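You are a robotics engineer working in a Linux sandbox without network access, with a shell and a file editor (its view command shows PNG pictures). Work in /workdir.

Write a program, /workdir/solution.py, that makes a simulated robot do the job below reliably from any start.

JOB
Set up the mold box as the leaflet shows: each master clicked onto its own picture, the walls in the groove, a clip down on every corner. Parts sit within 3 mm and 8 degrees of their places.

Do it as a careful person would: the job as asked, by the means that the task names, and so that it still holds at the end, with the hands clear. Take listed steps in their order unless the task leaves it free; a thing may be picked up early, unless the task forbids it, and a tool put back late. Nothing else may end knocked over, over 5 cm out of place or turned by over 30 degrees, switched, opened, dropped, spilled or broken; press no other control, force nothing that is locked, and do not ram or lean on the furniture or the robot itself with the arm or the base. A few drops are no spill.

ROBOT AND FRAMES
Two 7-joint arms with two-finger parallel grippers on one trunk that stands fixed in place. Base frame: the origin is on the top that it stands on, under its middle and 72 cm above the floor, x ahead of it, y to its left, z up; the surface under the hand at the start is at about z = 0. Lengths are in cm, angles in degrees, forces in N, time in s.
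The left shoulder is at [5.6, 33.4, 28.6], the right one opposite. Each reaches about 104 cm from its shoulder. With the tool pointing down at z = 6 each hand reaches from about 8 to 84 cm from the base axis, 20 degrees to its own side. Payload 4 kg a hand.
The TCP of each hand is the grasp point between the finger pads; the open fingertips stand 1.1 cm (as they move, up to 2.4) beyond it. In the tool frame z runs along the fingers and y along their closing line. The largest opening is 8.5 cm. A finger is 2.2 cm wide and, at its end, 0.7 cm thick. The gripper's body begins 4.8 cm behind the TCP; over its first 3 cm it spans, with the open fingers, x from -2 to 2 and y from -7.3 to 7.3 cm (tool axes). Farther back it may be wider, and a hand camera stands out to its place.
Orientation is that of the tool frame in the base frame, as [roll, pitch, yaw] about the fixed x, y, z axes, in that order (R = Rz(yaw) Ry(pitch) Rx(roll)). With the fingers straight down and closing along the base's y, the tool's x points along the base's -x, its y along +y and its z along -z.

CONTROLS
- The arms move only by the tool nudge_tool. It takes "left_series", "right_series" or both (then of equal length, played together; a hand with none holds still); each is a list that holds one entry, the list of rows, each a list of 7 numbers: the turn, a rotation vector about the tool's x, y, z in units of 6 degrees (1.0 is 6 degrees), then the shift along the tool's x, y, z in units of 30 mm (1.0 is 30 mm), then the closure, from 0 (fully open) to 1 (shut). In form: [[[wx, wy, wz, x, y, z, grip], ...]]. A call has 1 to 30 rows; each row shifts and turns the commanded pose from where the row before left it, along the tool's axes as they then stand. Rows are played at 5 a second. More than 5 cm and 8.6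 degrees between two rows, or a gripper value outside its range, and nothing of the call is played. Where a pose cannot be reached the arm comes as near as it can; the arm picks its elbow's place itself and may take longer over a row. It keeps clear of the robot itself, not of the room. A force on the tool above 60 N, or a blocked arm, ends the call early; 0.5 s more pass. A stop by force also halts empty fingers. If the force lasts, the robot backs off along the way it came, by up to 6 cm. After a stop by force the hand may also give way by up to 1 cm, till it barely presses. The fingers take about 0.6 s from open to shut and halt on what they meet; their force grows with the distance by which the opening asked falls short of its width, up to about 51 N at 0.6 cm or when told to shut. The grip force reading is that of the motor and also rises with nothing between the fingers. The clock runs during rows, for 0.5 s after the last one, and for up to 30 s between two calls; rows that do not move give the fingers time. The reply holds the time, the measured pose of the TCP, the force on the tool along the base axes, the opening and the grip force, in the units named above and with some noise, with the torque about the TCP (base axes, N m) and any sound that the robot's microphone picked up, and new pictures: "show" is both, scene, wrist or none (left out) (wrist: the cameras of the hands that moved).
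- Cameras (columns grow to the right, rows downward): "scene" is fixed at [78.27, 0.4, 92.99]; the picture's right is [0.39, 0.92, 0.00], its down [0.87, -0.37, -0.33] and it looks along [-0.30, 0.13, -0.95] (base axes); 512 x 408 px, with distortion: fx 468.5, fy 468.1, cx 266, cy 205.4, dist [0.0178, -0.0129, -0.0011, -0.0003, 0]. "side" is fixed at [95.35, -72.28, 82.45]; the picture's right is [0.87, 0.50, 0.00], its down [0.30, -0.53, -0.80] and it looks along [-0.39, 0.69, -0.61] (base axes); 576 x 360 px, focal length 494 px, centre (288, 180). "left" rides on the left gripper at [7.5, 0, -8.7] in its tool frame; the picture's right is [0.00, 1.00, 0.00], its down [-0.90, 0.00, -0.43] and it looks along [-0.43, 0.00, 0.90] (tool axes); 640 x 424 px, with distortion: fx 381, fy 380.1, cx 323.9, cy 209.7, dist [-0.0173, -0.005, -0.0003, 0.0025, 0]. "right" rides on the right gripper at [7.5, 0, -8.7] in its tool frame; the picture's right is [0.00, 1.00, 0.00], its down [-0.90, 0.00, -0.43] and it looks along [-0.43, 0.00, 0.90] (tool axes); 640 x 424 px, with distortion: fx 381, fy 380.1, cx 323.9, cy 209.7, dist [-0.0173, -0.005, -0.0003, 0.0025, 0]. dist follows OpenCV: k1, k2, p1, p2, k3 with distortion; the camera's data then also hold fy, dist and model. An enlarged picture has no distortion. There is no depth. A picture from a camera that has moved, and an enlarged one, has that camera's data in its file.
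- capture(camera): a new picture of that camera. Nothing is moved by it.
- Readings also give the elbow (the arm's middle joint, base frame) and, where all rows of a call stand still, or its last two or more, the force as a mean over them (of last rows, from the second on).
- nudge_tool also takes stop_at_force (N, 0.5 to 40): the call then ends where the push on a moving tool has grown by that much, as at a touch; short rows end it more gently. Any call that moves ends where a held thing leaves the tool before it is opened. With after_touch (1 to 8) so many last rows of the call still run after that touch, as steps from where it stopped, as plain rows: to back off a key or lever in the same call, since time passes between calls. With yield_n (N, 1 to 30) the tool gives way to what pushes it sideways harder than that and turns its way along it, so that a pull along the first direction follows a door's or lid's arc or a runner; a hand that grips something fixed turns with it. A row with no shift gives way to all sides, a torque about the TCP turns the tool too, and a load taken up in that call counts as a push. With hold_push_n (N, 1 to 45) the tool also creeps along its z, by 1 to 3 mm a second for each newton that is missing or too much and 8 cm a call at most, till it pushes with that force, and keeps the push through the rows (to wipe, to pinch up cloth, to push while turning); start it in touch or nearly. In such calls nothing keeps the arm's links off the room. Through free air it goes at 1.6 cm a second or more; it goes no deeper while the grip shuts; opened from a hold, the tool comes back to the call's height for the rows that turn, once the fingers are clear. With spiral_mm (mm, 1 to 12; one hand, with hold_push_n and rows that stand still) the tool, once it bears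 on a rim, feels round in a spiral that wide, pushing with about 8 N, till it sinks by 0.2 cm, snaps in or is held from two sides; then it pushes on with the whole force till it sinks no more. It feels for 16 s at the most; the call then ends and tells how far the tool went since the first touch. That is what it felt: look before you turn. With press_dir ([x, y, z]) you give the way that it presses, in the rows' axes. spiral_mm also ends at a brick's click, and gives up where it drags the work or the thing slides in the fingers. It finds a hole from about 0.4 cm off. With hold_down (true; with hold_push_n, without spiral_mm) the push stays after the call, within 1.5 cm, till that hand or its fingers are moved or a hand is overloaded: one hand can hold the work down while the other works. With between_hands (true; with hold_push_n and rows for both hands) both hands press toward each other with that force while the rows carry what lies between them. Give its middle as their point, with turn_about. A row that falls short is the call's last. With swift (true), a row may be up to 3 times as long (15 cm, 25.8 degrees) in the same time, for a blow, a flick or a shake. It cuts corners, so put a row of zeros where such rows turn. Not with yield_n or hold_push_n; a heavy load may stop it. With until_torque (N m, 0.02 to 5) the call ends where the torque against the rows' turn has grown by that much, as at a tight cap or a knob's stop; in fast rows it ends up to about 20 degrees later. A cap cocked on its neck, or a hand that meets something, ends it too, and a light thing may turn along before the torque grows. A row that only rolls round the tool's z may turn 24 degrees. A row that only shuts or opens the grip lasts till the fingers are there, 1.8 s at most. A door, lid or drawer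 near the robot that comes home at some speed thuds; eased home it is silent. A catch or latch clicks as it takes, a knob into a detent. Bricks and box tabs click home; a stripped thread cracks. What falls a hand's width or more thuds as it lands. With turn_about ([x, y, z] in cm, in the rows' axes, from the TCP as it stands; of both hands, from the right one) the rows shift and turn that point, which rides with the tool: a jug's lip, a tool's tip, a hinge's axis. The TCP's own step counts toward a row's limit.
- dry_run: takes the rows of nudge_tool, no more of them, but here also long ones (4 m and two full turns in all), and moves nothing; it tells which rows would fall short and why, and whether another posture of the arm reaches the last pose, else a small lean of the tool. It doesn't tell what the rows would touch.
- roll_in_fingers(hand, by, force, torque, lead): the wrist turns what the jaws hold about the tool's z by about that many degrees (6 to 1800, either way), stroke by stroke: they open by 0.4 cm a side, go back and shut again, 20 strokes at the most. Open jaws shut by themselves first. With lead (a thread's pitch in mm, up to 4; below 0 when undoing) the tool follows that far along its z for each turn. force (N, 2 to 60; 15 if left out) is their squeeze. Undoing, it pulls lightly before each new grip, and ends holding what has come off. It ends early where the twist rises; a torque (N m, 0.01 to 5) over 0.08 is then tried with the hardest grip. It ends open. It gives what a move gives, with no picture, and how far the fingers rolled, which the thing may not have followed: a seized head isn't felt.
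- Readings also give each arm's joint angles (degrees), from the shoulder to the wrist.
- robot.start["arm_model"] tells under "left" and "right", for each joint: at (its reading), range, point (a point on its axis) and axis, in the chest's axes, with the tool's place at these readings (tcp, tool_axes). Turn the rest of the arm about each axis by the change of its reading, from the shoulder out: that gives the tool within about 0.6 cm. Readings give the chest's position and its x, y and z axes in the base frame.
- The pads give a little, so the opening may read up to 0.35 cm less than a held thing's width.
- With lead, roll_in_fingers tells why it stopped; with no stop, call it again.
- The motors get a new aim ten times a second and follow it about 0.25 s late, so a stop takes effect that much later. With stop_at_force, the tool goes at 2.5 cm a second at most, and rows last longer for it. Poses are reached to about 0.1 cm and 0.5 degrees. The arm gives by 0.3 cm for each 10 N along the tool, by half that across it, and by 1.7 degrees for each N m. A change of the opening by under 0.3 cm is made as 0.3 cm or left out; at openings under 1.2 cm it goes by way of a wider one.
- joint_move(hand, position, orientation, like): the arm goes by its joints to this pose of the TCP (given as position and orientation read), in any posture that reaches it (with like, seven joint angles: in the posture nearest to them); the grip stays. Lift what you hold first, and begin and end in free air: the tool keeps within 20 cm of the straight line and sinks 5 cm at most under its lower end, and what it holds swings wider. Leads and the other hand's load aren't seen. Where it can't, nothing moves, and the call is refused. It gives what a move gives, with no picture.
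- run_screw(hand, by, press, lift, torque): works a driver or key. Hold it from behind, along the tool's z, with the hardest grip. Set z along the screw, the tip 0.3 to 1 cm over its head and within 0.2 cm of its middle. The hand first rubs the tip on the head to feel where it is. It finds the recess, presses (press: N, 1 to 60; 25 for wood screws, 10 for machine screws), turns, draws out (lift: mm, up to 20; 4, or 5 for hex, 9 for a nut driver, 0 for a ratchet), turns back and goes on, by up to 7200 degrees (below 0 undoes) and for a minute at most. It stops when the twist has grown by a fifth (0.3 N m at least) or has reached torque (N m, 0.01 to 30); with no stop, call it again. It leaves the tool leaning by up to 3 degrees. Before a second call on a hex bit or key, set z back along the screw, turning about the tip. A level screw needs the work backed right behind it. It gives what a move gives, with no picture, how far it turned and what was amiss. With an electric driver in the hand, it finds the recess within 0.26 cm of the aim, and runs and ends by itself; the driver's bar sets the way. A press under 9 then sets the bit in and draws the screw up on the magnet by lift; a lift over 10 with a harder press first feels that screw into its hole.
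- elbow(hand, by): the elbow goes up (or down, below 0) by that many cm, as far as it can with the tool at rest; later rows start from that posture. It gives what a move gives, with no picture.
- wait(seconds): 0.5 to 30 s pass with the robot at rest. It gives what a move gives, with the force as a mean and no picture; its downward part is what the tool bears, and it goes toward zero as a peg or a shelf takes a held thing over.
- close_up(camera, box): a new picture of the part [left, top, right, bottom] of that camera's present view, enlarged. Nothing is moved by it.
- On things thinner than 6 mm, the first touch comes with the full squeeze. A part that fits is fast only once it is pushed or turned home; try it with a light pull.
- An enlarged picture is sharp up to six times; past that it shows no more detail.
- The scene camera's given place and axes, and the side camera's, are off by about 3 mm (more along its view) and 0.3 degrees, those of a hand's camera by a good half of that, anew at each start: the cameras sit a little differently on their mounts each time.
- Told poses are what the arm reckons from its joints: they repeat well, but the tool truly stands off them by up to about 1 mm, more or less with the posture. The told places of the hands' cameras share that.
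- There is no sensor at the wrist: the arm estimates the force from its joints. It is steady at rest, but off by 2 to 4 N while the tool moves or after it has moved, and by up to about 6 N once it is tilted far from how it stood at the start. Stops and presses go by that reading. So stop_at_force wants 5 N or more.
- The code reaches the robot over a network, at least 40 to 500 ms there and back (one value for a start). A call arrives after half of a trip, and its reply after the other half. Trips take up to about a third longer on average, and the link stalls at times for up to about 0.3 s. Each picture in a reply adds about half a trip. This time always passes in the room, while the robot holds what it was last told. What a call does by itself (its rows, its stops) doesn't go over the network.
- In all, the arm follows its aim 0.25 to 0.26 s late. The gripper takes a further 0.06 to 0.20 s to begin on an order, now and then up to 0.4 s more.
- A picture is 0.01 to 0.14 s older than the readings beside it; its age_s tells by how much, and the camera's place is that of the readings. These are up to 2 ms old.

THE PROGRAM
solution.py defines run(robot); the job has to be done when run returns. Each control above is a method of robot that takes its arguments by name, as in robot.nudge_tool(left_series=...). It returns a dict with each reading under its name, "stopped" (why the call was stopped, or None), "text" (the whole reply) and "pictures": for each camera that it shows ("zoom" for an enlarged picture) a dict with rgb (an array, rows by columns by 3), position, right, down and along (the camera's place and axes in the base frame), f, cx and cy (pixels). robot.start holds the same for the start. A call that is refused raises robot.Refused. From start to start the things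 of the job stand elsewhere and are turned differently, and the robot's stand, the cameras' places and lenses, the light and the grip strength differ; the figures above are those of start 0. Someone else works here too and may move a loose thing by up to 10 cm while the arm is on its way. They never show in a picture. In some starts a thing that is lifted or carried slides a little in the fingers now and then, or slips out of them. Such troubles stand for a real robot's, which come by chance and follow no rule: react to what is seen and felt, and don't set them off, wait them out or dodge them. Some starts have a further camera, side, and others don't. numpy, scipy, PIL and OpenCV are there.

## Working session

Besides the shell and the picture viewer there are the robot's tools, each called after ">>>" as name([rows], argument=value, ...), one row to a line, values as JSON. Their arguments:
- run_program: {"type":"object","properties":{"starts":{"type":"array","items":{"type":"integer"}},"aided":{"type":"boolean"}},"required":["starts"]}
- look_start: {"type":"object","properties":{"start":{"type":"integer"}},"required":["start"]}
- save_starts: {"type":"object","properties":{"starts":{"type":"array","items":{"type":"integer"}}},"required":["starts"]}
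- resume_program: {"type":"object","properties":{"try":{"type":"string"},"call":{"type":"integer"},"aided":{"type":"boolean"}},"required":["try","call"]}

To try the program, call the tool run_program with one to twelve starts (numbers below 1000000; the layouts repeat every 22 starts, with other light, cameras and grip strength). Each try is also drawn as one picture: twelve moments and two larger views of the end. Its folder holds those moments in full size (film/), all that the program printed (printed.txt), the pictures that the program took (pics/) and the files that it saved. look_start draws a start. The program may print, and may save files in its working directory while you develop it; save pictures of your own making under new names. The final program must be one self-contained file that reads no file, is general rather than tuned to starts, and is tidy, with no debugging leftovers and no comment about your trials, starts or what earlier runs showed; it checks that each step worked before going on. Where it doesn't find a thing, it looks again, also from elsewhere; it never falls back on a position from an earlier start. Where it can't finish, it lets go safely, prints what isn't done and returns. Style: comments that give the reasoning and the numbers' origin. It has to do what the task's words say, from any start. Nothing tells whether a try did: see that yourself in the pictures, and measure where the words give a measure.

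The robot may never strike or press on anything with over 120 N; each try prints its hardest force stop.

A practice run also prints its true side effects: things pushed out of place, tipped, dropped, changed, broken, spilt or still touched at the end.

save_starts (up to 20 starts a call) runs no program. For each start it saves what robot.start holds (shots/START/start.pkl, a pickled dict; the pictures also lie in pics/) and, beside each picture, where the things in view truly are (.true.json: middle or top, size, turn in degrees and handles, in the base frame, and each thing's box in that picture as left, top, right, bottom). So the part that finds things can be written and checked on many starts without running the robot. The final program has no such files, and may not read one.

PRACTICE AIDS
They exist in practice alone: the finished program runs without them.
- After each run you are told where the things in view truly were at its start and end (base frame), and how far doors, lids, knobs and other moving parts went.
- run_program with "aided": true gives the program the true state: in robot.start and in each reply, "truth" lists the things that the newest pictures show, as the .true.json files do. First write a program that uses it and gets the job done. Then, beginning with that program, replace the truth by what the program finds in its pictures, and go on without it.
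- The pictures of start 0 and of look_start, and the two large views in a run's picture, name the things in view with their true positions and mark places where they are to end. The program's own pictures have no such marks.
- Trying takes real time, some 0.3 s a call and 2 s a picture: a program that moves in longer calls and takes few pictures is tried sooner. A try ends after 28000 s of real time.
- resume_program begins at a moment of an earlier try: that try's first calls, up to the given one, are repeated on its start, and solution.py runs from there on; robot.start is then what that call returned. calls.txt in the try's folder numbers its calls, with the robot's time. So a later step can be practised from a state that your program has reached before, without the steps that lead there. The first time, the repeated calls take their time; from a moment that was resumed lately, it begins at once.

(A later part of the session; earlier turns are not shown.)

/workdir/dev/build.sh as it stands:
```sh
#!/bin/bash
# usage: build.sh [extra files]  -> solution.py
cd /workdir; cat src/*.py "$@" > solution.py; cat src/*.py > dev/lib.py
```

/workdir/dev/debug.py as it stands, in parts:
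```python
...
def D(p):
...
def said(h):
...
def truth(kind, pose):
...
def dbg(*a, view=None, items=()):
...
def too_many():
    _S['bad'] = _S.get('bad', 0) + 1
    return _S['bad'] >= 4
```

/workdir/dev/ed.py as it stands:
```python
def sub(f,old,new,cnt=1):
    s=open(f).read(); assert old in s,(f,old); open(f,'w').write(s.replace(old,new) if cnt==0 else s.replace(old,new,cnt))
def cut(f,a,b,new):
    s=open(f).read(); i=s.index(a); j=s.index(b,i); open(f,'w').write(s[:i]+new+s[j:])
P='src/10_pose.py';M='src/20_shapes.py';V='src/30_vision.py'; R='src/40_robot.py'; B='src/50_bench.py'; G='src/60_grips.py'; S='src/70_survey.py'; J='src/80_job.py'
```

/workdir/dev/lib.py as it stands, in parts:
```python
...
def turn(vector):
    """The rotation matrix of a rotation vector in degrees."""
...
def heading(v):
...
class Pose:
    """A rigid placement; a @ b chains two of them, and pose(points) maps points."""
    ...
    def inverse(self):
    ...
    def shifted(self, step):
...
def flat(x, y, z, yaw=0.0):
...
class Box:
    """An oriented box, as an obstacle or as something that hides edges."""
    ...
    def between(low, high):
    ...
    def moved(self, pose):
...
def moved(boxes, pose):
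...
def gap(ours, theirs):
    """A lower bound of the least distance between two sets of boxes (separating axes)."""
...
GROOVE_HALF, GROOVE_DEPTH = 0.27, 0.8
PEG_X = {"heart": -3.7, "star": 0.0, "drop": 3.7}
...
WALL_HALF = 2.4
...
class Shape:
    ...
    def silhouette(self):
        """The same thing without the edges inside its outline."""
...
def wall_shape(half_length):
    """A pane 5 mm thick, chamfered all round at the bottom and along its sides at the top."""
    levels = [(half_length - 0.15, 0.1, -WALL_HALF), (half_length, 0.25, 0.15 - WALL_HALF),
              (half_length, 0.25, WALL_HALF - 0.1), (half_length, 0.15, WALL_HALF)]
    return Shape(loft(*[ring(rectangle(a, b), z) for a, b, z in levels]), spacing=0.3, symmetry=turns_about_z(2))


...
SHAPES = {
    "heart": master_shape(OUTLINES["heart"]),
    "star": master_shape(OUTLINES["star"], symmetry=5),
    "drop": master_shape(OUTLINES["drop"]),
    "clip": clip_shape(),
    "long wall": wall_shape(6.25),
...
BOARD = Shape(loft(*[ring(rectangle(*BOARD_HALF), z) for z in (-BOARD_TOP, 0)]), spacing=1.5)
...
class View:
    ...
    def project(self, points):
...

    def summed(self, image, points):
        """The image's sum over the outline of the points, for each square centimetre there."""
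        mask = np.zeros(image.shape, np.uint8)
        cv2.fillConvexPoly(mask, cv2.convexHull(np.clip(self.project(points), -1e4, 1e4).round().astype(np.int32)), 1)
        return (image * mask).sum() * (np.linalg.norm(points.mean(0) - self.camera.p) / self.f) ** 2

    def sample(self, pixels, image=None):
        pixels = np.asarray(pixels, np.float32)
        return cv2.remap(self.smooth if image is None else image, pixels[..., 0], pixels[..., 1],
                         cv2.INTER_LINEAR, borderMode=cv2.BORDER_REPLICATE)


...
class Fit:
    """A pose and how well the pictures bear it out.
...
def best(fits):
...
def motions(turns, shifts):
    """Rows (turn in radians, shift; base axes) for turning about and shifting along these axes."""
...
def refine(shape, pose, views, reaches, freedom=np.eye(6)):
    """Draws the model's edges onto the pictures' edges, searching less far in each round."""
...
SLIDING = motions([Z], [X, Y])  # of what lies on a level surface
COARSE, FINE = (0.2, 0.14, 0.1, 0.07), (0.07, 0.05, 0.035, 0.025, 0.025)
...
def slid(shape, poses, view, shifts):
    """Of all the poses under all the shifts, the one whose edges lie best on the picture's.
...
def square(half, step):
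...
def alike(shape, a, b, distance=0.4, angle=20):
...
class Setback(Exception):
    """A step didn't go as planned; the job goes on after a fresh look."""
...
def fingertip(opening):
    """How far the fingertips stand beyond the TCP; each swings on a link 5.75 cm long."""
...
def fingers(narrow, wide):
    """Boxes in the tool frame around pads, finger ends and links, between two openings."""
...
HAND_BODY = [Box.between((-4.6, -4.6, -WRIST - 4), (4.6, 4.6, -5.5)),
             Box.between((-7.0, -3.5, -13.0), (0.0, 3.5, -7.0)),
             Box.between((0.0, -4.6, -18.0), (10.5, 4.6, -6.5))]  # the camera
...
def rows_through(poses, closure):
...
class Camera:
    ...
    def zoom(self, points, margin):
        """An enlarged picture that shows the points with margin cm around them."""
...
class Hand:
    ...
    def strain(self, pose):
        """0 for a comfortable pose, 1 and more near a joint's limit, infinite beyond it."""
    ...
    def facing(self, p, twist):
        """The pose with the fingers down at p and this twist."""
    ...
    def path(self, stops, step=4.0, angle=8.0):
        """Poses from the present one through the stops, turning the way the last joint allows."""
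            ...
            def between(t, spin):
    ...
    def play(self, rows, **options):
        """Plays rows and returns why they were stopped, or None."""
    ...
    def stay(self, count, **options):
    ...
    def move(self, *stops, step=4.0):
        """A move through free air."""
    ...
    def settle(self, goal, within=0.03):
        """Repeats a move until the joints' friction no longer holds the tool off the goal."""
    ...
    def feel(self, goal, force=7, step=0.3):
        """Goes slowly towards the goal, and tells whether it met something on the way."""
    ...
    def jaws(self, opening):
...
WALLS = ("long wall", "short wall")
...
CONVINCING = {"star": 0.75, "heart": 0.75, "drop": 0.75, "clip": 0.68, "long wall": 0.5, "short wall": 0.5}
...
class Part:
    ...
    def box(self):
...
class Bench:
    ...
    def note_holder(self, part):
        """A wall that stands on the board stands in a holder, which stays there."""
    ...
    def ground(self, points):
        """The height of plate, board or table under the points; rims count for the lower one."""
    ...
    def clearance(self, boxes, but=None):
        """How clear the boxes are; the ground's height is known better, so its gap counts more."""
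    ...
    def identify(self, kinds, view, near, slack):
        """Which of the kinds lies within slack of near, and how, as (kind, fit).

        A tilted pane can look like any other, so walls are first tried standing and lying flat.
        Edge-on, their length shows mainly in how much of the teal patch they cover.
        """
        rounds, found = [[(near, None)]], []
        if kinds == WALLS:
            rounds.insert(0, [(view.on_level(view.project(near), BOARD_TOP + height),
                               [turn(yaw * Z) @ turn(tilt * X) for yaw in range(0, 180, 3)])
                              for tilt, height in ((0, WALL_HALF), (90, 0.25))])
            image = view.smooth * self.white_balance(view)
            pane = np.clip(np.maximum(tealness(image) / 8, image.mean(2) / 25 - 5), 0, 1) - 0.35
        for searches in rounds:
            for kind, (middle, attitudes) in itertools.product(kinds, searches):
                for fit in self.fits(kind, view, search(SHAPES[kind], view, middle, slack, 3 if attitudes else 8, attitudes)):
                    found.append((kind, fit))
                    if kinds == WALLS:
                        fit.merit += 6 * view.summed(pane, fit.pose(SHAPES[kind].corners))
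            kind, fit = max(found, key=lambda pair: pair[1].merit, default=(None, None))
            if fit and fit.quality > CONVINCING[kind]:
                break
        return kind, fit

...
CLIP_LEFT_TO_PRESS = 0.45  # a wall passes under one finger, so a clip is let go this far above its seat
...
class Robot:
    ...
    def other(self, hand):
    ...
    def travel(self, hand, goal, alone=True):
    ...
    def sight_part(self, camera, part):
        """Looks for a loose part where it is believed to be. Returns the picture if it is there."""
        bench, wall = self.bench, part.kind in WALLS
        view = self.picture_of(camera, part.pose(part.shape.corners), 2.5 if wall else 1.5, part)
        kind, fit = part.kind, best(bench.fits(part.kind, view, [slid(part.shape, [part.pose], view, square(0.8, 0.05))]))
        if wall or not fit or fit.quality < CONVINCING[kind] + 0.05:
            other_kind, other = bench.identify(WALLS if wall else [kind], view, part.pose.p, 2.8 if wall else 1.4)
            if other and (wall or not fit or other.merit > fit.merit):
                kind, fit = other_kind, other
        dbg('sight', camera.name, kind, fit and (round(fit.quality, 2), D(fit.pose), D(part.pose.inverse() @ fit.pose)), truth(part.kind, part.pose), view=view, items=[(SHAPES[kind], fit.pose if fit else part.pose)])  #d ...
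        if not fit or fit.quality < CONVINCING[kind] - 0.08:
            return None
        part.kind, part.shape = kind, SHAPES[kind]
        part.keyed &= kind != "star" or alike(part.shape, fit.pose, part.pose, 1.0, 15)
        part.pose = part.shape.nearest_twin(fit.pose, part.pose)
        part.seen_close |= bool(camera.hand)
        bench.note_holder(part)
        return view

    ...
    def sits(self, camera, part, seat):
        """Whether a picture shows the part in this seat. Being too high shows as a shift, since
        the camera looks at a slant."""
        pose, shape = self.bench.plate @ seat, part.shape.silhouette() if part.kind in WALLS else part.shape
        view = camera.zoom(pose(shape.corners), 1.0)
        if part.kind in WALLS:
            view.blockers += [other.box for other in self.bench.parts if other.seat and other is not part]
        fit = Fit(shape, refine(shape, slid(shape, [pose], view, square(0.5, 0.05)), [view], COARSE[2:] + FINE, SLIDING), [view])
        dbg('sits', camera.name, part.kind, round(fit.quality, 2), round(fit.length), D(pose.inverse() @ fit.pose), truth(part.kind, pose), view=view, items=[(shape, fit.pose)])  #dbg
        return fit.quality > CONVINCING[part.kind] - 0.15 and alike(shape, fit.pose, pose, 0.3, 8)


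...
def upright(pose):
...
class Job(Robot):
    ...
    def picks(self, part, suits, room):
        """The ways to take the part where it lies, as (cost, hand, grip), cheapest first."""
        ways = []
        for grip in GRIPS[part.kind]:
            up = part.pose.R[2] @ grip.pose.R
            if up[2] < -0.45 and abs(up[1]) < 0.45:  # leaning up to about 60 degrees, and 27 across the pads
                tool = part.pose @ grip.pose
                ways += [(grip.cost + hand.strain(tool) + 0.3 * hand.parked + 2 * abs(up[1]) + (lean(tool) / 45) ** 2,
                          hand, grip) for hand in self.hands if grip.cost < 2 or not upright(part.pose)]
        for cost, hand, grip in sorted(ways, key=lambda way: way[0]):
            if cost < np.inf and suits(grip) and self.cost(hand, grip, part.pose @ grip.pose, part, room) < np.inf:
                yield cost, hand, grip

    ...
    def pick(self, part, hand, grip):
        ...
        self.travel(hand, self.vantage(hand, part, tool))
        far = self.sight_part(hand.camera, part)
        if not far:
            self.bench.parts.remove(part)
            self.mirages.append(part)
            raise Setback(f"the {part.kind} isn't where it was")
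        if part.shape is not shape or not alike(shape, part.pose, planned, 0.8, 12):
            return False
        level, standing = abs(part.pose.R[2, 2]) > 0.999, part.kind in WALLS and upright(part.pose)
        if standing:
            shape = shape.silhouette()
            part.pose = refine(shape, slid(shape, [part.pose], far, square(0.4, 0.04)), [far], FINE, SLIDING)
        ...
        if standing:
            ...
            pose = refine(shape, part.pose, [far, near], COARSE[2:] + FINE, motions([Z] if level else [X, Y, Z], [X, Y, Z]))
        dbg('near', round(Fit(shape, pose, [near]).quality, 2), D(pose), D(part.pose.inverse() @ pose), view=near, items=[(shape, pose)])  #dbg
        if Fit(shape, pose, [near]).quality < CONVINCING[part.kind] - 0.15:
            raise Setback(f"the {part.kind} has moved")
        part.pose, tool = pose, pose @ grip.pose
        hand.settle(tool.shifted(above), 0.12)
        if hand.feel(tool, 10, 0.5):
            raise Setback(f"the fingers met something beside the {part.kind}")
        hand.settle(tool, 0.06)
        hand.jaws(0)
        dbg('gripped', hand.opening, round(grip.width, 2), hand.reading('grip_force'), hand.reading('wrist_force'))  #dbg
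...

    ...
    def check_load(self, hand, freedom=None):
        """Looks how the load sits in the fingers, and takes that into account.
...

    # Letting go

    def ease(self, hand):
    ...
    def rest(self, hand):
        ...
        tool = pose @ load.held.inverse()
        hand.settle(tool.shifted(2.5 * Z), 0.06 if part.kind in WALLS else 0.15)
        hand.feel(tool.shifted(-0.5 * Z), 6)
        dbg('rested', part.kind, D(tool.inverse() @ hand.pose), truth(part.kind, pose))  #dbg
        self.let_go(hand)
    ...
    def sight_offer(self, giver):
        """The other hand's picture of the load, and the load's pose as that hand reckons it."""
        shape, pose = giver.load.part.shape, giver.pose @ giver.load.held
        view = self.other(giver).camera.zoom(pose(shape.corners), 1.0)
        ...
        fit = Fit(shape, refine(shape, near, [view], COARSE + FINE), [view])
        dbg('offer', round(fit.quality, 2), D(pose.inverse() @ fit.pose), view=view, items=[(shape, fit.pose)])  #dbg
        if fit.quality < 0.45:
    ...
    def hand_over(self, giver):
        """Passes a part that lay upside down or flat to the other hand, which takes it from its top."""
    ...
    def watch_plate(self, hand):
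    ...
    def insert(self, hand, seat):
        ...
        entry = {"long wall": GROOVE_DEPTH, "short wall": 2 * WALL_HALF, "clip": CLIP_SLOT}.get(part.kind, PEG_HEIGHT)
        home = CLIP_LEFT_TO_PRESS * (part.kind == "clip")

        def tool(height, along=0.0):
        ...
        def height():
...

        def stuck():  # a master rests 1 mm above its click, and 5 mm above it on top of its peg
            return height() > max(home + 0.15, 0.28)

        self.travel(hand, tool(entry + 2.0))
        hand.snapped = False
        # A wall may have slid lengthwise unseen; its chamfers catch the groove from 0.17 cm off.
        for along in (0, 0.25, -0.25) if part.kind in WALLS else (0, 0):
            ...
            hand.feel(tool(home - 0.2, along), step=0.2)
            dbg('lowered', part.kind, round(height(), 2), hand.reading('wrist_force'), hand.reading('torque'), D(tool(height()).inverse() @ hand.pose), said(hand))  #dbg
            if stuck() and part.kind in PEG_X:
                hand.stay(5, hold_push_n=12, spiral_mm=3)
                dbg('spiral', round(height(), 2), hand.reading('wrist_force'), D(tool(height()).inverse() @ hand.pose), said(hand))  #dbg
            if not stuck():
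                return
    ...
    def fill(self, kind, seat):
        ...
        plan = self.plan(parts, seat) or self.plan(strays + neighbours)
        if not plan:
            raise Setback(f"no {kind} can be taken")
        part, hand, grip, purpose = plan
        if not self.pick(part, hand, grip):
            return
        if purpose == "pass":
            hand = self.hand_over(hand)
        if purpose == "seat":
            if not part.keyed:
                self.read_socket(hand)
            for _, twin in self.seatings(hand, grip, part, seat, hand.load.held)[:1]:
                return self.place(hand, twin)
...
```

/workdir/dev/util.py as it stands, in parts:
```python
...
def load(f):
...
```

```bash
cd /workdir; cp -r src /tmp/src_c4; cat > /tmp/e.py <<'EOF'
from ed import *
sub(M,'''    """A pane 5 mm thick, chamfered all round at the bottom and along its sides at the top."""''','''    """A pane 5 mm thick, chamfered all round at the bottom and at the top."""''')
sub(M,'(half_length, 0.15, WALL_HALF)]','(half_length - 0.1, 0.15, WALL_HALF)]')
cut(V,'    def summed(self','    def sample(','''    def cover(self, image, points):
        """The image's mean over the outline of the points, and the area of that in square cm."""
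        mask = np.zeros(image.shape, np.uint8)
        cv2.fillConvexPoly(mask, cv2.convexHull(np.clip(self.project(points), -1e4, 1e4).round().astype(np.int32)), 1)
        return ((image * mask).sum() / max(mask.sum(), 1),
                mask.sum() * (np.linalg.norm(points.mean(0) - self.camera.p) / self.f) ** 2)

''')
sub(B,'''        Edge-on, their length shows mainly in how much of the teal patch they cover.
''','''        Edge-on, their length shows mainly in how much of the teal patch they cover; an empty
        holder has much the same edges, but isn't teal.
''')
sub(B,'''image.mean(2) / 25 - 5), 0, 1) - 0.35
''','''image.mean(2) / 25 - 5), 0, 1)  # or glare
''')
sub(B,'''                    found.append((kind, fit))
                    if kinds == WALLS:
                        fit.merit += 6 * view.summed(pane, fit.pose(SHAPES[kind].corners))
''','''                    share, area = view.cover(pane, fit.pose(SHAPES[kind].corners)) if kinds == WALLS else (1, 0)
                    fit.merit += 6 * (share - 0.35) * area
                    fit.share = share  #dbg
                    if share > 0.4:
                        found.append((kind, fit))
''')
cut(S,'        kind, fit = part.kind, best(bench.fits(part.kind, view, [slid(','        dbg(\'sight\'','''        if wall:
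            kind, fit = bench.identify(WALLS, view, part.pose.p, 2.8)
        else:
            kind, fits = part.kind, bench.fits(part.kind, view, [slid(part.shape, [part.pose], view, square(0.8, 0.05))])
            if not fits or best(fits).quality < CONVINCING[kind] + 0.05:
                fits.append(bench.identify([kind], view, part.pose.p, 1.4)[1])
            fit = best(filter(None, fits))
''')
sub(S,"fit and (round(fit.quality, 2), D(fit.pose), D(part.pose.inverse() @ fit.pose)), truth(part.kind, part.pose), view=view, items=[(SHAPES[kind], fit.pose if fit else part.pose)])","fit and (round(fit.quality, 2), round(getattr(fit, 'share', 1), 2), D(fit.pose), D(part.pose.inverse() @ fit.pose)), truth(part.kind, part.pose), view=view, items=[(SHAPES[kind or part.kind], fit.pose if fit else part.pose)])")
sub(S,'''        the camera looks at a slant."""
        pose, shape = self.bench.plate @ seat, part.shape.silhouette() if part.kind in WALLS else part.shape
        view = camera.zoom(pose(shape.corners), 1.0)
        if part.kind in WALLS:
''','''        the camera looks at a slant. A wall may lean by 4 degrees in the groove, 3 mm at its top."""
        wall = part.kind in WALLS
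        pose, shape = self.bench.plate @ seat, part.shape.silhouette() if wall else part.shape
        view = camera.zoom(pose(shape.corners), 1.0)
        if wall:
''')
sub(S,'alike(shape, fit.pose, pose, 0.3, 8)','alike(shape, fit.pose, pose, 0.5 if wall else 0.3, 8)')
EOF
PYTHONPATH=dev python /tmp/e.py; dev/build.sh dev/debug.py; cat dev/t9.py; cat dev/data.py | head -40
```

```text
from data import *
from mont import mont
import collections
def bench_of(d):
    L,T=load_run(d); B=Bench(); corr,B.plate,B.board,B.leaflet=[Pose(*x) for x in pickle.load(open(d+'/bench.pkl','rb'))]
    return B,corr,L,T
res=collections.defaultdict(list); ims=[]
for d in RUNS[int(sys.argv[1])::2]:
    B,corr,L,T=bench_of(d)
    for l,f in L:
        if not isinstance(l[0],tuple) or not isinstance(l[0][1],dict): continue
        cam,t=l[0][0],l[0][1]; k=kind_of(t)
        if 'wall' not in k or cam!='scene': continue
        v=view_of(l,f,corr if cam=='scene' else Pose())
        g=flat(*t['centre'][:2],3.4,t['yaw'])
        kk,fit=B.identify(WALLS,v,g.p+(.5,.5,0),4)
        e=g.inverse()(fit.pose.p)
        res[cam,k].append((kk==k,fit.quality,*e,fit.pose.tilt()))
        if kk!=k or abs(e).max()>.45 or fit.quality<.56: print(d,cam,k,kk,round(fit.quality,2),np.round(e,2),round(fit.pose.tilt())); ims.append(overlay(v,[(SHAPES[kk],fit.pose,(0,255,0))],d[-2:]))
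for k,r in res.items():
    r=np.array(r); print(k,len(r),'ok',r[:,0].mean(),'q',np.round(np.percentile(r[:,1],[0,10,50]),2),'sd',np.round(r[:,2:5].std(0),2))
if ims: mont(ims,'view/%s.png'%'ab'[int(sys.argv[1])],4,(450,400))
from util import *
import os
RUNS=sorted(glob.glob('runs/01[123]_start*'),key=lambda d:int(d.split('start')[1]))
def kind_of(t):
    n=t['name']
    return 'clip' if 'clip' in n else n.split()[0] if 'master' in n else 'plate' if 'plate' in n else n
def load_run(d):
    log,T=pickle.load(open(d+'/log.pkl','rb'))
    files=sorted(f for f in glob.glob(d+'/pics/*.png') if not os.path.basename(f).startswith('000'))
    files.pop(1)
    assert len(files)==len(log),(d,len(files),len(log))
    return [(l,f) for l,f in zip(log,files)],T
def view_of(l,f,corr=Pose()):
    bl=[]
    if l[1]: bl=[b.moved(Pose(l[2],l[3])) for b in fingers(l[4],l[4])]
    return View(load(f),corr,bl)
```

```bash
cd /workdir; cat > /tmp/e.py <<'EOF'
from ed import *
# pick
cut(J,'        level, standing = abs(part.pose.R[2, 2])','        tool = part.pose @ grip.pose\n        above','''        level, wall = abs(part.pose.R[2]).max() > 0.999, part.kind in WALLS
        standing = wall and upright(part.pose)
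        if standing:
            shape = shape.silhouette()
            part.pose = refine(shape, slid(shape, [part.pose], far, square(0.4, 0.04)), [far], FINE, SLIDING)
            dbg('outline', round(Fit(shape, part.pose, [far]).quality, 2), D(part.pose), view=far, items=[(shape, part.pose)])  #dbg
''')
cut(J,'        if standing:\n            pose = refine(shape, part.pose, [near]',"        dbg('near'",'''        if wall and level:
            pose = refine(shape, part.pose, [near] if standing else [far, near], COARSE[1:] + FINE, SLIDING)
        else:  # two views give the height as this arm reckons it, which may be 1 mm off the true one
            pose = refine(shape, part.pose, [far, near], COARSE[2:] + FINE, motions([Z] if level else [X, Y, Z], [X, Y, Z]))
''')
sub(J,'''        part.pose, tool = pose, pose @ grip.pose
        hand.settle(tool.shifted(above), 0.12)
''','''        part.pose, tool = pose, pose @ grip.pose
        self.bench.note_holder(part)
        if wall and level and not standing:  # its edges are so low that the tips may as well brush the ground
            tool = tool.shifted(-0.08 * Z)
        hand.settle(tool.shifted(above), 0.12)
''')
# rest
sub(J,'''        hand.feel(tool.shifted(-0.5 * Z), 6)
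        dbg('rested\'''','''        hand.feel(tool.shifted(-0.5 * Z), 6)
        if part.kind in WALLS and hand.pose.p[2] > tool.p[2] + 1.2:  # on the holder's rim
            hand.stay(5, hold_push_n=8, spiral_mm=3)
            dbg('spiral', D(tool.inverse() @ hand.pose), said(hand))  #dbg
        dbg('rested\'''')
sub(J,"hand.settle(tool.shifted(2.5 * Z), 0.06 if part.kind in WALLS else 0.15)","hand.settle(tool.shifted(2.8 * Z), 0.06 if part.kind in WALLS else 0.15)")
# offer
cut(J,'        shape, pose = giver.load.part.shape, giver.pose @ giver.load.held',"        dbg('offer'",'''        shape, pose, freedom = giver.load.part.shape, giver.pose @ giver.load.held, np.eye(6)
        view = self.other(giver).camera.zoom(pose(shape.corners), 1.0)
        view.blockers += moved(fingers(giver.opening + 0.1, giver.opening + 0.1), giver.pose)
        axes = view.camera.R
        if giver.load.part.kind in WALLS:  # the pads on its edges have squared the rest
            shape, axes, freedom = shape.silhouette(), pose.R, motions([pose.R[:, 2]], pose.R.T[:2])
        near = slid(shape, [pose], view, square(0.8, 0.05) @ axes.T)
        fit = Fit(shape, refine(shape, near, [view], COARSE + FINE, freedom), [view])
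''')
sub(J,'''        if purpose == "pass":
            hand = self.hand_over(hand)
        if purpose == "seat":
''','''        if purpose == "pass":
            hand = self.hand_over(hand)
            grip = hand.load.grip
        # A small part that has changed hands is first put down, as its height in the fingers is vague.
        if purpose == "seat" or purpose == "pass" and part.kind == kind in WALLS and grip.neat:
''')
sub(J,'''        if not plan:
            raise Setback(f"no {kind} can be taken")
''','''        if not plan:
            for part in parts + strays:
                if not (part.kind in WALLS and upright(part.pose)) and self.drag(part):
                    raise Setback(f"the {part.kind} had to be slid into the open")
            raise Setback(f"no {kind} can be taken")
''')
sub(J,'''    # Letting go
''','''    def way_out(self, part):
        """The level step that gives a lying part most room, without taking it deeper into anything."""
        frame = flat(*part.pose.p[:2], 0, heading(part.pose.R[:, 0]))
        corners = frame.inverse()(part.pose(part.shape.corners))
        outline, low = Box.between(corners.min(0), corners.max(0)).moved(frame), corners[:, 2].min()
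        obstacles = [box for box in self.bench.obstacles(part) + [BOARD.box.moved(self.bench.board)]
                     if box.pose.p[2] + box.half[2] > low + 0.4]
        ways = []
        for angle, length in itertools.product(range(0, 360, 15), (3, 6, 9)):
            step = length * turn(angle * Z) @ X
            gaps = np.array([[gap([outline.moved(Pose(t * step))], [box]) for box in obstacles] for t in np.linspace(0, 1, 6)])
            if (gaps > np.minimum(gaps[0], 0.4) - 0.1).all():
                uneven = np.ptp(self.bench.ground(frame(corners) + step))
                ways.append((min(gaps[-1].min(), 3.5) - 0.1 * length - 3 * uneven, angle, step))
        return max(ways)[2] if ways else None

    def drag(self, part):
        """Slides a part that can't be gripped where it lies, with the shut fingertips on top of it."""
        step = self.way_out(part)
        if step is None:
            return False
        top = np.array([*part.pose.p[:2], part.pose(part.shape.corners)[:, 2].max() + fingertip(0)])
        ways = [(hand.strain(tool) + hand.strain(tool.shifted(step)), hand, tool)
                for hand in self.hands for twist in range(40, 281, 20) for tool in [hand.facing(top, twist)]
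                if self.bench.clearance(moved(fingers(0, 0) + HAND_BODY, tool), part) > 0
                and self.bench.clearance(moved(fingers(0, 0) + HAND_BODY, tool.shifted(step)), part) > 0]
        cost, hand, tool = min(ways, key=lambda way: way[0], default=(np.inf, None, None))
        if cost == np.inf:
            return False
        hand.jaws(0)
        self.travel(hand, tool.shifted(1.5 * Z))
        hand.feel(Pose(part.pose.p + (fingertip(0) - 0.3) * Z, tool.R))
        hand.play(rows_through(hand.path([hand.pose.shifted(step)], 0.5), hand.closure), hold_push_n=8)
        dbg('dragged', part.kind, np.round(step, 1), D(tool.inverse() @ hand.pose), said(hand), truth(part.kind, part.pose))  #dbg
        hand.move(hand.pose.shifted(3 * Z), step=1.5)
        part.pose = part.pose.shifted(step)
        return True

    # Letting go
''')
# insert
sub(J,'''        home = CLIP_LEFT_TO_PRESS * (part.kind == "clip")
''','''        home, wall = CLIP_LEFT_TO_PRESS * (part.kind == "clip"), part.kind in WALLS
        # A master rests 1 mm above its click, and 5 mm above it on top of its peg. A wall may have
        # slid down in the fingers unseen, so anything less than the groove's depth counts as in.
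        margin = GROOVE_DEPTH - 0.12 if wall else max(home + 0.15, 0.28)
        start = entry + (0.9 if wall else 0.3)
''')
sub(J,'''        def stuck():  # a master rests 1 mm above its click, and 5 mm above it on top of its peg
            return height() > max(home + 0.15, 0.28)

''','')
cut(J,'        # A wall may have slid lengthwise unseen','            dbg(\'lowered\'','''        # A wall's place along the pads is the least sure; its chamfers catch the groove from 0.17 cm off.
        for along in (0, 0.2, -0.2) if wall else (0, 0):
            self.watch_plate(hand)
            self.check_load(hand)
            hand.settle(tool(entry + 1.5, along), 0.15)
            if hand.feel(tool(start, along)):
                break
            hand.settle(tool(start, along))
            hand.feel(tool(home - 0.2, along), step=0.2)
''')
sub(J,'if stuck() and part.kind in PEG_X:','if height() > margin and part.kind in PEG_X:')
sub(J,'if not stuck():','if height() <= margin:')
EOF
PYTHONPATH=dev python /tmp/e.py; dev/build.sh dev/debug.py; export OMP_NUM_THREADS=1 OPENBLAS_NUM_THREADS=1; sed -i 's/res\[cam,k\].append((kk==k,fit.quality,\*e,fit.pose.tilt()))/res[cam,k].append((kk==k,fit.share,*e,fit.pose.tilt()))/' dev/t9.py; (PYTHONPATH=dev:$PYTHONPATH python dev/t9.py 0 > /tmp/a.txt 2>&1 &  PYTHONPATH=dev:$PYTHONPATH python dev/t9.py 1 > /tmp/b.txt 2>&1; wait); cat /tmp/a.txt /tmp/b.txt
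```

```text
('scene', 'long wall') 24 ok 1.0 q [0.73 0.82 0.95] sd [0.05 0.02 0.  ]
('scene', 'short wall') 24 ok 1.0 q [0.57 0.68 0.85] sd [0.01 0.06 0.  ]
('scene', 'long wall') 22 ok 1.0 q [0.69 0.82 0.94] sd [0.08 0.02 0.  ]
('scene', 'short wall') 22 ok 1.0 q [0.51 0.63 0.83] sd [0.02 0.09 0.  ]
```

```bash
cd /workdir; sed -i "s/return _S\['bad'\] >= 4/return _S['bad'] >= 6/" dev/debug.py; dev/build.sh dev/debug.py; python -c "import ast;ast.parse(open('solution.py').read())"
```

```text
(no output)
```

>>> run_program(starts=[3,2], aided=true)

```text
start 3: the program ran to its end; ended at 729 s after 435 calls; force stops 0; side effects: none; picture: runs/018_start3/film.png
truly, at the start (base frame, cm): long wall middle [50.5, -19.0, 3.4], turned 90.0 degrees; long wall middle [43.5, -19.0, 3.4], turned 90.0 degrees; short wall middle [44.0, 15.5, 3.4], turned 180.0 degrees; short wall middle [44.0, 22.5, 3.4], turned 180.0 degrees; corner clip middle [34.7, 4.4, 1.8], turned 94.0 degrees; corner clip middle [64.5, -3.2, 1.8], turned -63.0 degrees; corner clip middle [66.7, 21.9, 0.8], turned 173.0 degrees; corner clip middle [34.5, 9.4, 1.8], turned -77.0 degrees; heart master middle [54.7, -22.9, 1.6], turned -162.0 degrees; star master middle [57.4, -16.3, 1.6], turned 22.0 degrees; drop master middle [64.2, 2.6, 1.6], turned -104.0 degrees; mold base plate middle [50.0, 0.0, 2.0], turned 90.0 degrees; mold kit board middle [49.0, 0.0, 1.2], turned 90.0 degrees; mold box leaflet middle [18.0, 2.3, 13.3], turned 87.0 degrees
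truly, at the end (base frame, cm): long wall middle [53.8, 0.4, 4.0], turned 91.0 degrees; long wall middle [45.3, 0.2, 4.0], turned 91.0 degrees; short wall middle [49.6, -5.7, 4.0], turned -179.0 degrees; short wall middle [49.5, 6.3, 4.0], turned -179.0 degrees; corner clip middle [34.7, 4.4, 1.8], turned 94.0 degrees; corner clip middle [64.5, -3.2, 1.8], turned -63.0 degrees; corner clip middle [66.7, 21.9, 0.8], turned 173.0 degrees; corner clip middle [34.5, 9.4, 1.8], turned -77.0 degrees; heart master middle [49.7, -3.4, 3.0], turned 91.0 degrees; star master middle [49.4, 0.3, 3.0], turned 91.0 degrees; drop master middle [49.4, 4.0, 3.0], turned 90.0 degrees
Setback: the short wall slipped out of the fingers
Setback: no short wall can be taken
Setback: the long wall had to be slid into the open
Setback: the short wall had to be slid into the open
Setback: the plate isn't where it was
Setback: no short wall can be taken
Not done: short wall, clip, clip, clip, clip

start 2: the program ran to its end; ended at 767 s after 526 calls; force stops 0; side effects: none; picture: runs/018_start2/film.png
truly, at the start (base frame, cm): long wall middle [50.5, -19.0, 3.4], turned 90.0 degrees; long wall middle [43.5, -19.0, 3.4], turned 90.0 degrees; short wall middle [44.0, 15.5, 3.4], turned -180.0 degrees; short wall middle [44.0, 22.5, 3.4], turned -180.0 degrees; corner clip middle [41.1, 2.2, 1.8], turned -118.0 degrees; corner clip middle [68.0, 22.0, 0.8], turned 46.0 degrees; corner clip middle [35.0, -7.9, 1.8], turned 85.0 degrees; corner clip middle [63.2, 26.7, 1.8], turned 83.0 degrees; heart master middle [63.9, -26.4, 1.6], turned 72.0 degrees; star master middle [37.9, -12.5, 1.6], turned -101.0 degrees; drop master middle [67.2, 1.6, 0.6], turned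 -154.0 degrees; mold base plate middle [50.0, 0.0, 2.0], turned 90.0 degrees; mold box leaflet middle [19.5, 5.5, 13.3], turned 93.0 degrees; mold kit board middle [49.0, 0.0, 1.2], turned 90.0 degrees
truly, at the end (base frame, cm): long wall middle [54.2, 0.1, 4.0], turned 90.0 degrees; long wall middle [45.7, 0.1, 4.0], turned 90.0 degrees; short wall middle [50.0, -5.9, 4.0], turned -180.0 degrees; short wall middle [49.9, 6.1, 4.0], turned -180.0 degrees; corner clip middle [54.2, 6.1, 6.2], turned 90.0 degrees; corner clip middle [54.2, -5.9, 6.2], turned 90.0 degrees; corner clip middle [45.7, 6.1, 6.2], turned 0.0 degrees; corner clip middle [45.7, -5.9, 6.2], turned 0.0 degrees; heart master middle [50.1, -3.6, 3.0], turned 90.0 degrees; star master middle [49.8, 0.1, 3.0], turned 91.0 degrees; drop master middle [49.9, 3.8, 3.0], turned 90.0 degrees
Setback: the star has moved
Setback: the long wall slipped out of the fingers
```

```bash
cd /workdir; sed -n '/SETBACK/,$p' runs/018_start3/log.txt | grep -v -E "sight scene clip|plate scene" | cut -c1-210 | head -90
```

```text
#241 399s SETBACK the short wall slipped out of the fingers [(0.0, stopped in row 9 (left hand): the held thing left the tool; the comman), (1.48, )] 
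#245 406s sight scene None None TRUE [49.5, 10.4, 1.3] y-176.0 t90 [o067]
#251 406s spot scene [49.2  4.5  3.4] (short wall, (0.55), 50, <52.89 3.67 2.65|69.1 69.6 69.6>, TRUE [49.5, 10.4, 1.3] y-176.0 t90) [o072]
#253 416s plate left [(0.98)] 59 <0.11 -0.19 0.00|0.0 0.0 -0.7> [o073]
#254 416s sits left long wall 0.69 28 <-0.06 0.00 0.00|0.0 0.0 -0.0> TRUE [45.2, 0.1, 4.0] y90.0 t0 [o074]
#255 416s sits left long wall 0.59 27 <-0.03 0.01 0.00|0.0 0.0 -0.3> TRUE [53.7, 0.2, 4.0] y90.0 t0 [o075]
#256 416s sits left short wall 0.95 17 <-0.07 -0.04 0.00|0.0 0.0 0.1> TRUE [49.5, -5.8, 4.0] y-179.0 t0 [o076]
#256 416s SETBACK no short wall can be taken [(0.0, ), (1.48, )] 
#264 424s sight scene long wall ((0.78), (0.56), <54.25 1.24 4.46|94.8 -91.2 -58.1>, <-2.44 1.81 1.34|-8.4 170.1 -47.3>) TRUE [49.5, 10.4, 1.3] y-176.0 t90 [o082]
#266 424s spot scene [49.2  4.5  3.4] (long wall, (0.6), 74, <47.21 10.29 1.25|90.0 2.1 2.1>, TRUE [45.2, 0.1, 4.0] y90.0 t0) [o083]
#268 424s spot side [48.3 -3.1  3.4] (long wall, (0.58), 55, <53.26 -0.62 2.65|69.0 69.7 69.7>, TRUE [53.7, 0.2, 4.0] y90.0 t0) [o084]
#269 424s spot side [50.6 11.9  3.4] (short wall, (0.79), 50, <49.36 10.38 1.25|90.0 2.9 2.9>, TRUE [49.5, 10.4, 1.3] y-176.0 t90) [o085]
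#271 439s plate left [(0.98)] 59 <0.11 -0.21 0.00|0.0 0.0 -0.7> [o086]
#272 439s sits left long wall 0.7 28 <-0.06 0.01 0.00|0.0 0.0 -0.0> TRUE [45.2, 0.1, 4.0] y90.0 t0 [o087]
#273 439s sits left long wall 0.59 27 <-0.03 -0.00 0.00|0.0 0.0 -0.3> TRUE [53.7, 0.2, 4.0] y90.0 t0 [o088]
#274 439s sits left short wall 0.95 17 <-0.06 -0.04 0.00|0.0 0.0 0.2> TRUE [49.5, -5.8, 4.0] y-179.0 t0 [o089]
#278 450s dragged long wall [5.8 1.6 0. ] <-5.79 -1.21 3.54|-0.1 0.2 -0.1>  TRUE [53.8, 0.3, 4.0] y91.0 t0 
#279 451s SETBACK the long wall had to be slid into the open [(0.0, ), (1.48, )] 
#287 457s sight scene long wall ((0.25), (0.48), <55.83 1.37 4.80|0.0 -0.0 80.0>, <-1.47 -2.58 3.32|120.1 12.9 1.2>) TRUE [53.8, 0.3, 4.0] y91.0 t0 [o095]
#288 457s sight scene short wall ((0.71), (0.87), <49.39 10.38 1.25|90.0 2.9 2.9>, <0.03 0.00 0.00|0.0 -0.1 -0.0>) TRUE [49.5, 10.4, 1.3] y-176.0 t90 [o096]
#290 468s plate left [(0.98)] 59 <0.08 -0.22 0.00|0.0 0.0 -0.7> [o097]
#291 468s sits left long wall 0.66 28 <-0.06 0.01 0.00|0.0 0.0 -0.1> TRUE [45.3, 0.2, 4.0] y91.0 t0 [o098]
#292 468s sits left long wall 0.59 27 <-0.02 0.03 0.00|0.0 0.0 -0.3> TRUE [53.8, 0.3, 4.0] y91.0 t0 [o099]
#293 468s sits left short wall 0.97 17 <0.01 -0.04 0.00|0.0 0.0 0.1> TRUE [49.5, -5.8, 4.0] y-179.0 t0 [o100]
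#297 481s dragged short wall [6.4 6.4 0. ] <-8.62 1.76 0.17|0.4 -0.0 0.1>  TRUE [55.9, 16.4, 1.2] y-175.0 t90 
#298 482s SETBACK the short wall had to be slid into the open [(0.0, ), (1.48, )] 
#306 488s sight scene short wall ((0.79), (1.0), <55.72 16.45 1.25|89.9 3.7 3.7>, <-0.05 -0.00 0.29|0.0 1.1 0.0>) TRUE [55.9, 16.5, 1.3] y-175.0 t90 [o106]
#308 495s plate left [(0.98)] 59 <0.11 -0.20 0.00|0.0 0.0 -0.7> [o107]
#309 495s sits left long wall 0.67 28 <-0.06 0.00 0.00|0.0 0.0 -0.1> TRUE [45.3, 0.2, 4.0] y91.0 t0 [o108]
#310 495s sits left long wall 0.6 27 <-0.03 0.03 0.00|0.0 0.0 -0.3> TRUE [53.8, 0.3, 4.0] y91.0 t0 [o109]
#311 495s sits left short wall 0.96 17 <-0.08 -0.04 0.00|0.0 0.0 0.1> TRUE [49.5, -5.8, 4.0] y-179.0 t0 [o110]
#312 495s plan short wall left 1.0 grip <-2.20 2.01 0.00|90.0 0.0 0.0> 4.8 twists 205 205 leans 0 0 
#315 505s sight left short wall ((0.78), (1.0), <55.97 16.48 1.25|4.3 -125.3 -125.3>, <0.25 -0.00 -0.01|0.0 179.2 0.0>) TRUE [55.9, 16.5, 1.3] y-175.0 t90 [o111]
#316 505s plan short wall left 1.0 grip <-2.20 2.01 0.00|0.0 127.3 -127.3> 4.8 twists 202 202 leans 0 0 
#319 510s sight left short wall ((0.79), (1.0), <55.97 16.53 1.25|90.0 3.1 3.1>, <-0.01 -0.00 0.04|-0.0 -180.0 -0.0>) TRUE [55.9, 16.5, 1.3] y-175.0 t90 [o112]
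#320 510s plan short wall left 1.0 grip <-2.20 2.01 0.00|90.0 0.0 0.0> 4.8 twists 204 204 leans 0 0 
#323 515s sight left short wall ((0.76), (1.0), <55.95 16.49 1.25|4.4 -125.2 -125.2>, <-0.03 0.00 0.03|0.0 -180.0 -0.0>) TRUE [55.9, 16.5, 1.3] y-175.0 t90 [o113]
#324 515s plan short wall left 1.0 grip <-2.20 2.01 0.00|0.0 127.3 -127.3> 4.8 twists 202 202 leans 0 0 
#327 520s sight left short wall ((0.78), (1.0), <55.99 16.53 1.25|90.0 3.1 3.1>, <-0.04 -0.00 0.03|0.0 -180.0 -0.0>) TRUE [55.9, 16.5, 1.3] y-175.0 t90 [o114]
#328 520s plan short wall left 1.0 grip <-2.20 2.01 0.00|90.0 0.0 0.0> 4.8 twists 204 204 leans 0 0 
#331 525s sight left short wall ((0.76), (1.0), <55.95 16.49 1.25|90.0 3.1 3.1>, <-0.04 0.00 0.04|-0.0 -0.0 -0.0>) TRUE [55.9, 16.5, 1.3] y-175.0 t90 [o115]
#333 528s near 0.73 <55.94 16.48 1.25|90.0 3.1 3.1> <-0.00 0.00 0.00|-0.0 0.0 0.0> [o116]
#335 532s gripped 4.79 4.8 38.7 [0.  1.3 0.4] 
#339 535s meet 4.0 [49. -0. 17.] 233 93 leans 15 90 
#342 540s load 0.88 <0.00 -0.05 0.00|0.0 -0.0 0.8> 4.79 TRUE [52.0, 0.0, 16.1] y-179.0 t90 <52.01 0.02 16.07|89.4 -12.4 11.5> [o117]
#345 548s offer 0.98 <-0.13 0.09 0.00|-0.0 0.0 -0.1> [o118]
#351 555s offer 0.98 <-0.11 0.10 0.00|-0.0 -0.0 -0.1> [o119]
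#359 567s taken 0.48 0.5 <2.00 0.00 2.64|180.0 0.0 0.0> [-3.5  1.7  1.5] 
#364 582s load 0.79 <0.00 -0.02 -0.00|0.0 -0.0 -0.1> 0.48 TRUE [50.4, -19.1, 6.3] y-90.0 t1 <50.30 -19.07 6.35|0.1 0.0 90.3> [o120]
#367 588s rested short wall <0.04 -0.01 -0.11|0.1 0.0 -0.3> TRUE [50.5, -19.0, 3.5] y-90.0 t1 
#370 591s plan short wall right 0.13 grip <0.00 0.00 2.64|180.0 0.0 0.0> 0.5 twists 108 223 leans 0 0 
#373 595s sight right short wall ((0.84), (0.7), <50.33 -18.92 3.40|-0.0 -0.0 90.3>, <0.08 0.02 0.00|-0.0 -0.0 0.3>) TRUE [50.5, -18.9, 3.4] y-90.0 t0 [o121]
#373 595s outline 0.92 <50.30 -18.90 3.40|-0.0 -0.0 90.4> [o122]
#375 599s near 0.89 <50.35 -18.91 3.40|-0.0 -0.0 90.3> <-0.01 -0.05 0.00|-0.0 0.0 -0.1> [o123]
#379 606s gripped 0.48 0.5 36.3 [-1.8  1.   0.1] 
#382 612s plate right [(0.96)] 32 <-0.10 0.14 0.00|0.0 0.0 0.7> [o124]
#383 612s load 0.73 <0.00 -0.02 -0.00|0.0 0.0 -0.1> 0.48 TRUE [49.7, 6.4, 10.4] y180.0 t1 <49.68 6.37 10.75|0.2 0.0 0.1> [o125]
#391 628s lowered short wall 0.36 [-1.3  0.2  0.7] [-0.07 -0.11  0.03] <0.04 -0.05 0.00|0.1 -0.4 -0.4>  
#394 632s plate right [(0.6), (0.6)] 65 <0.07 -0.03 0.00|0.0 0.0 0.1> [o126]
#394 632s SETBACK the plate isnt where it was [(5.68, ), (1.48, )] 
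#402 639s sight scene long wall ((0.37), (0.81), <48.58 5.55 1.25|0.8 -126.9 -126.9>, <-0.82 -0.74 -3.12|-0.1 127.0 126.8>) TRUE [49.5, 6.3, 4.0] y-179.0 t0 [o132]
#404 639s spot scene [48.2  0.6  3.4] (long wall, (0.56), 73, <52.97 1.52 2.65|68.9 69.8 69.8>, TRUE [53.8, 0.4, 4.0] y91.0 t0) [o133]
#406 639s spot side [48.6 -0.9  3.4] (long wall, (0.5), 62, <53.07 0.75 2.65|68.8 70.0 70.0>, TRUE [53.8, 0.4, 4.0] y91.0 t0) [o134]
#409 656s spot right [52.4  2.   3.4] (long wall, (0.32), 52, <54.25 0.24 4.80|0.0 0.0 91.3>, TRUE [53.8, 0.4, 4.0] y91.0 t0) [o135]
#413 670s spot left [50.4 -2.3  3.4] (long wall, (0.36), 33, <49.14 0.63 2.65|69.9 68.3 68.3>, TRUE [45.3, 0.2, 4.0] y91.0 t0) [o136]
#414 670s spot left [54.5  5.8  3.4] (long wall, (0.25), 52, <54.00 1.70 2.65|67.0 72.7 72.7>, TRUE [53.8, 0.4, 4.0] y91.0 t0) [o137]
#421 697s spot left [50.4 -4.4  3.4] (long wall, (0.5), 59, <50.63 -4.59 1.25|90.0 0.2 0.2>, TRUE [53.8, 0.4, 4.0] y91.0 t0) [o138]
#427 711s spot right [50.4  4.8  3.4] (long wall, (0.52), 60, <50.00 5.61 1.25|90.0 0.6 0.6>, TRUE [53.8, 0.4, 4.0] y91.0 t0) [o139]
#430 722s plate left [(0.89)] 59 <0.09 -0.20 0.00|0.0 0.0 -0.7> [o140]
#431 722s sits left long wall 0.65 28 <-0.06 0.00 0.00|0.0 0.0 -0.1> TRUE [45.3, 0.2, 4.0] y91.0 t0 [o141]
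#432 722s sits left long wall 0.57 27 <-0.02 0.00 0.00|0.0 0.0 -0.4> TRUE [53.8, 0.4, 4.0] y91.0 t0 [o142]
#433 722s sits left short wall 0.98 17 <0.02 -0.04 0.00|0.0 0.0 0.1> TRUE [49.6, -5.7, 4.0] y-179.0 t0 [o143]
#433 722s SETBACK no short wall can be taken [(5.68, ), (1.48, )] 
```

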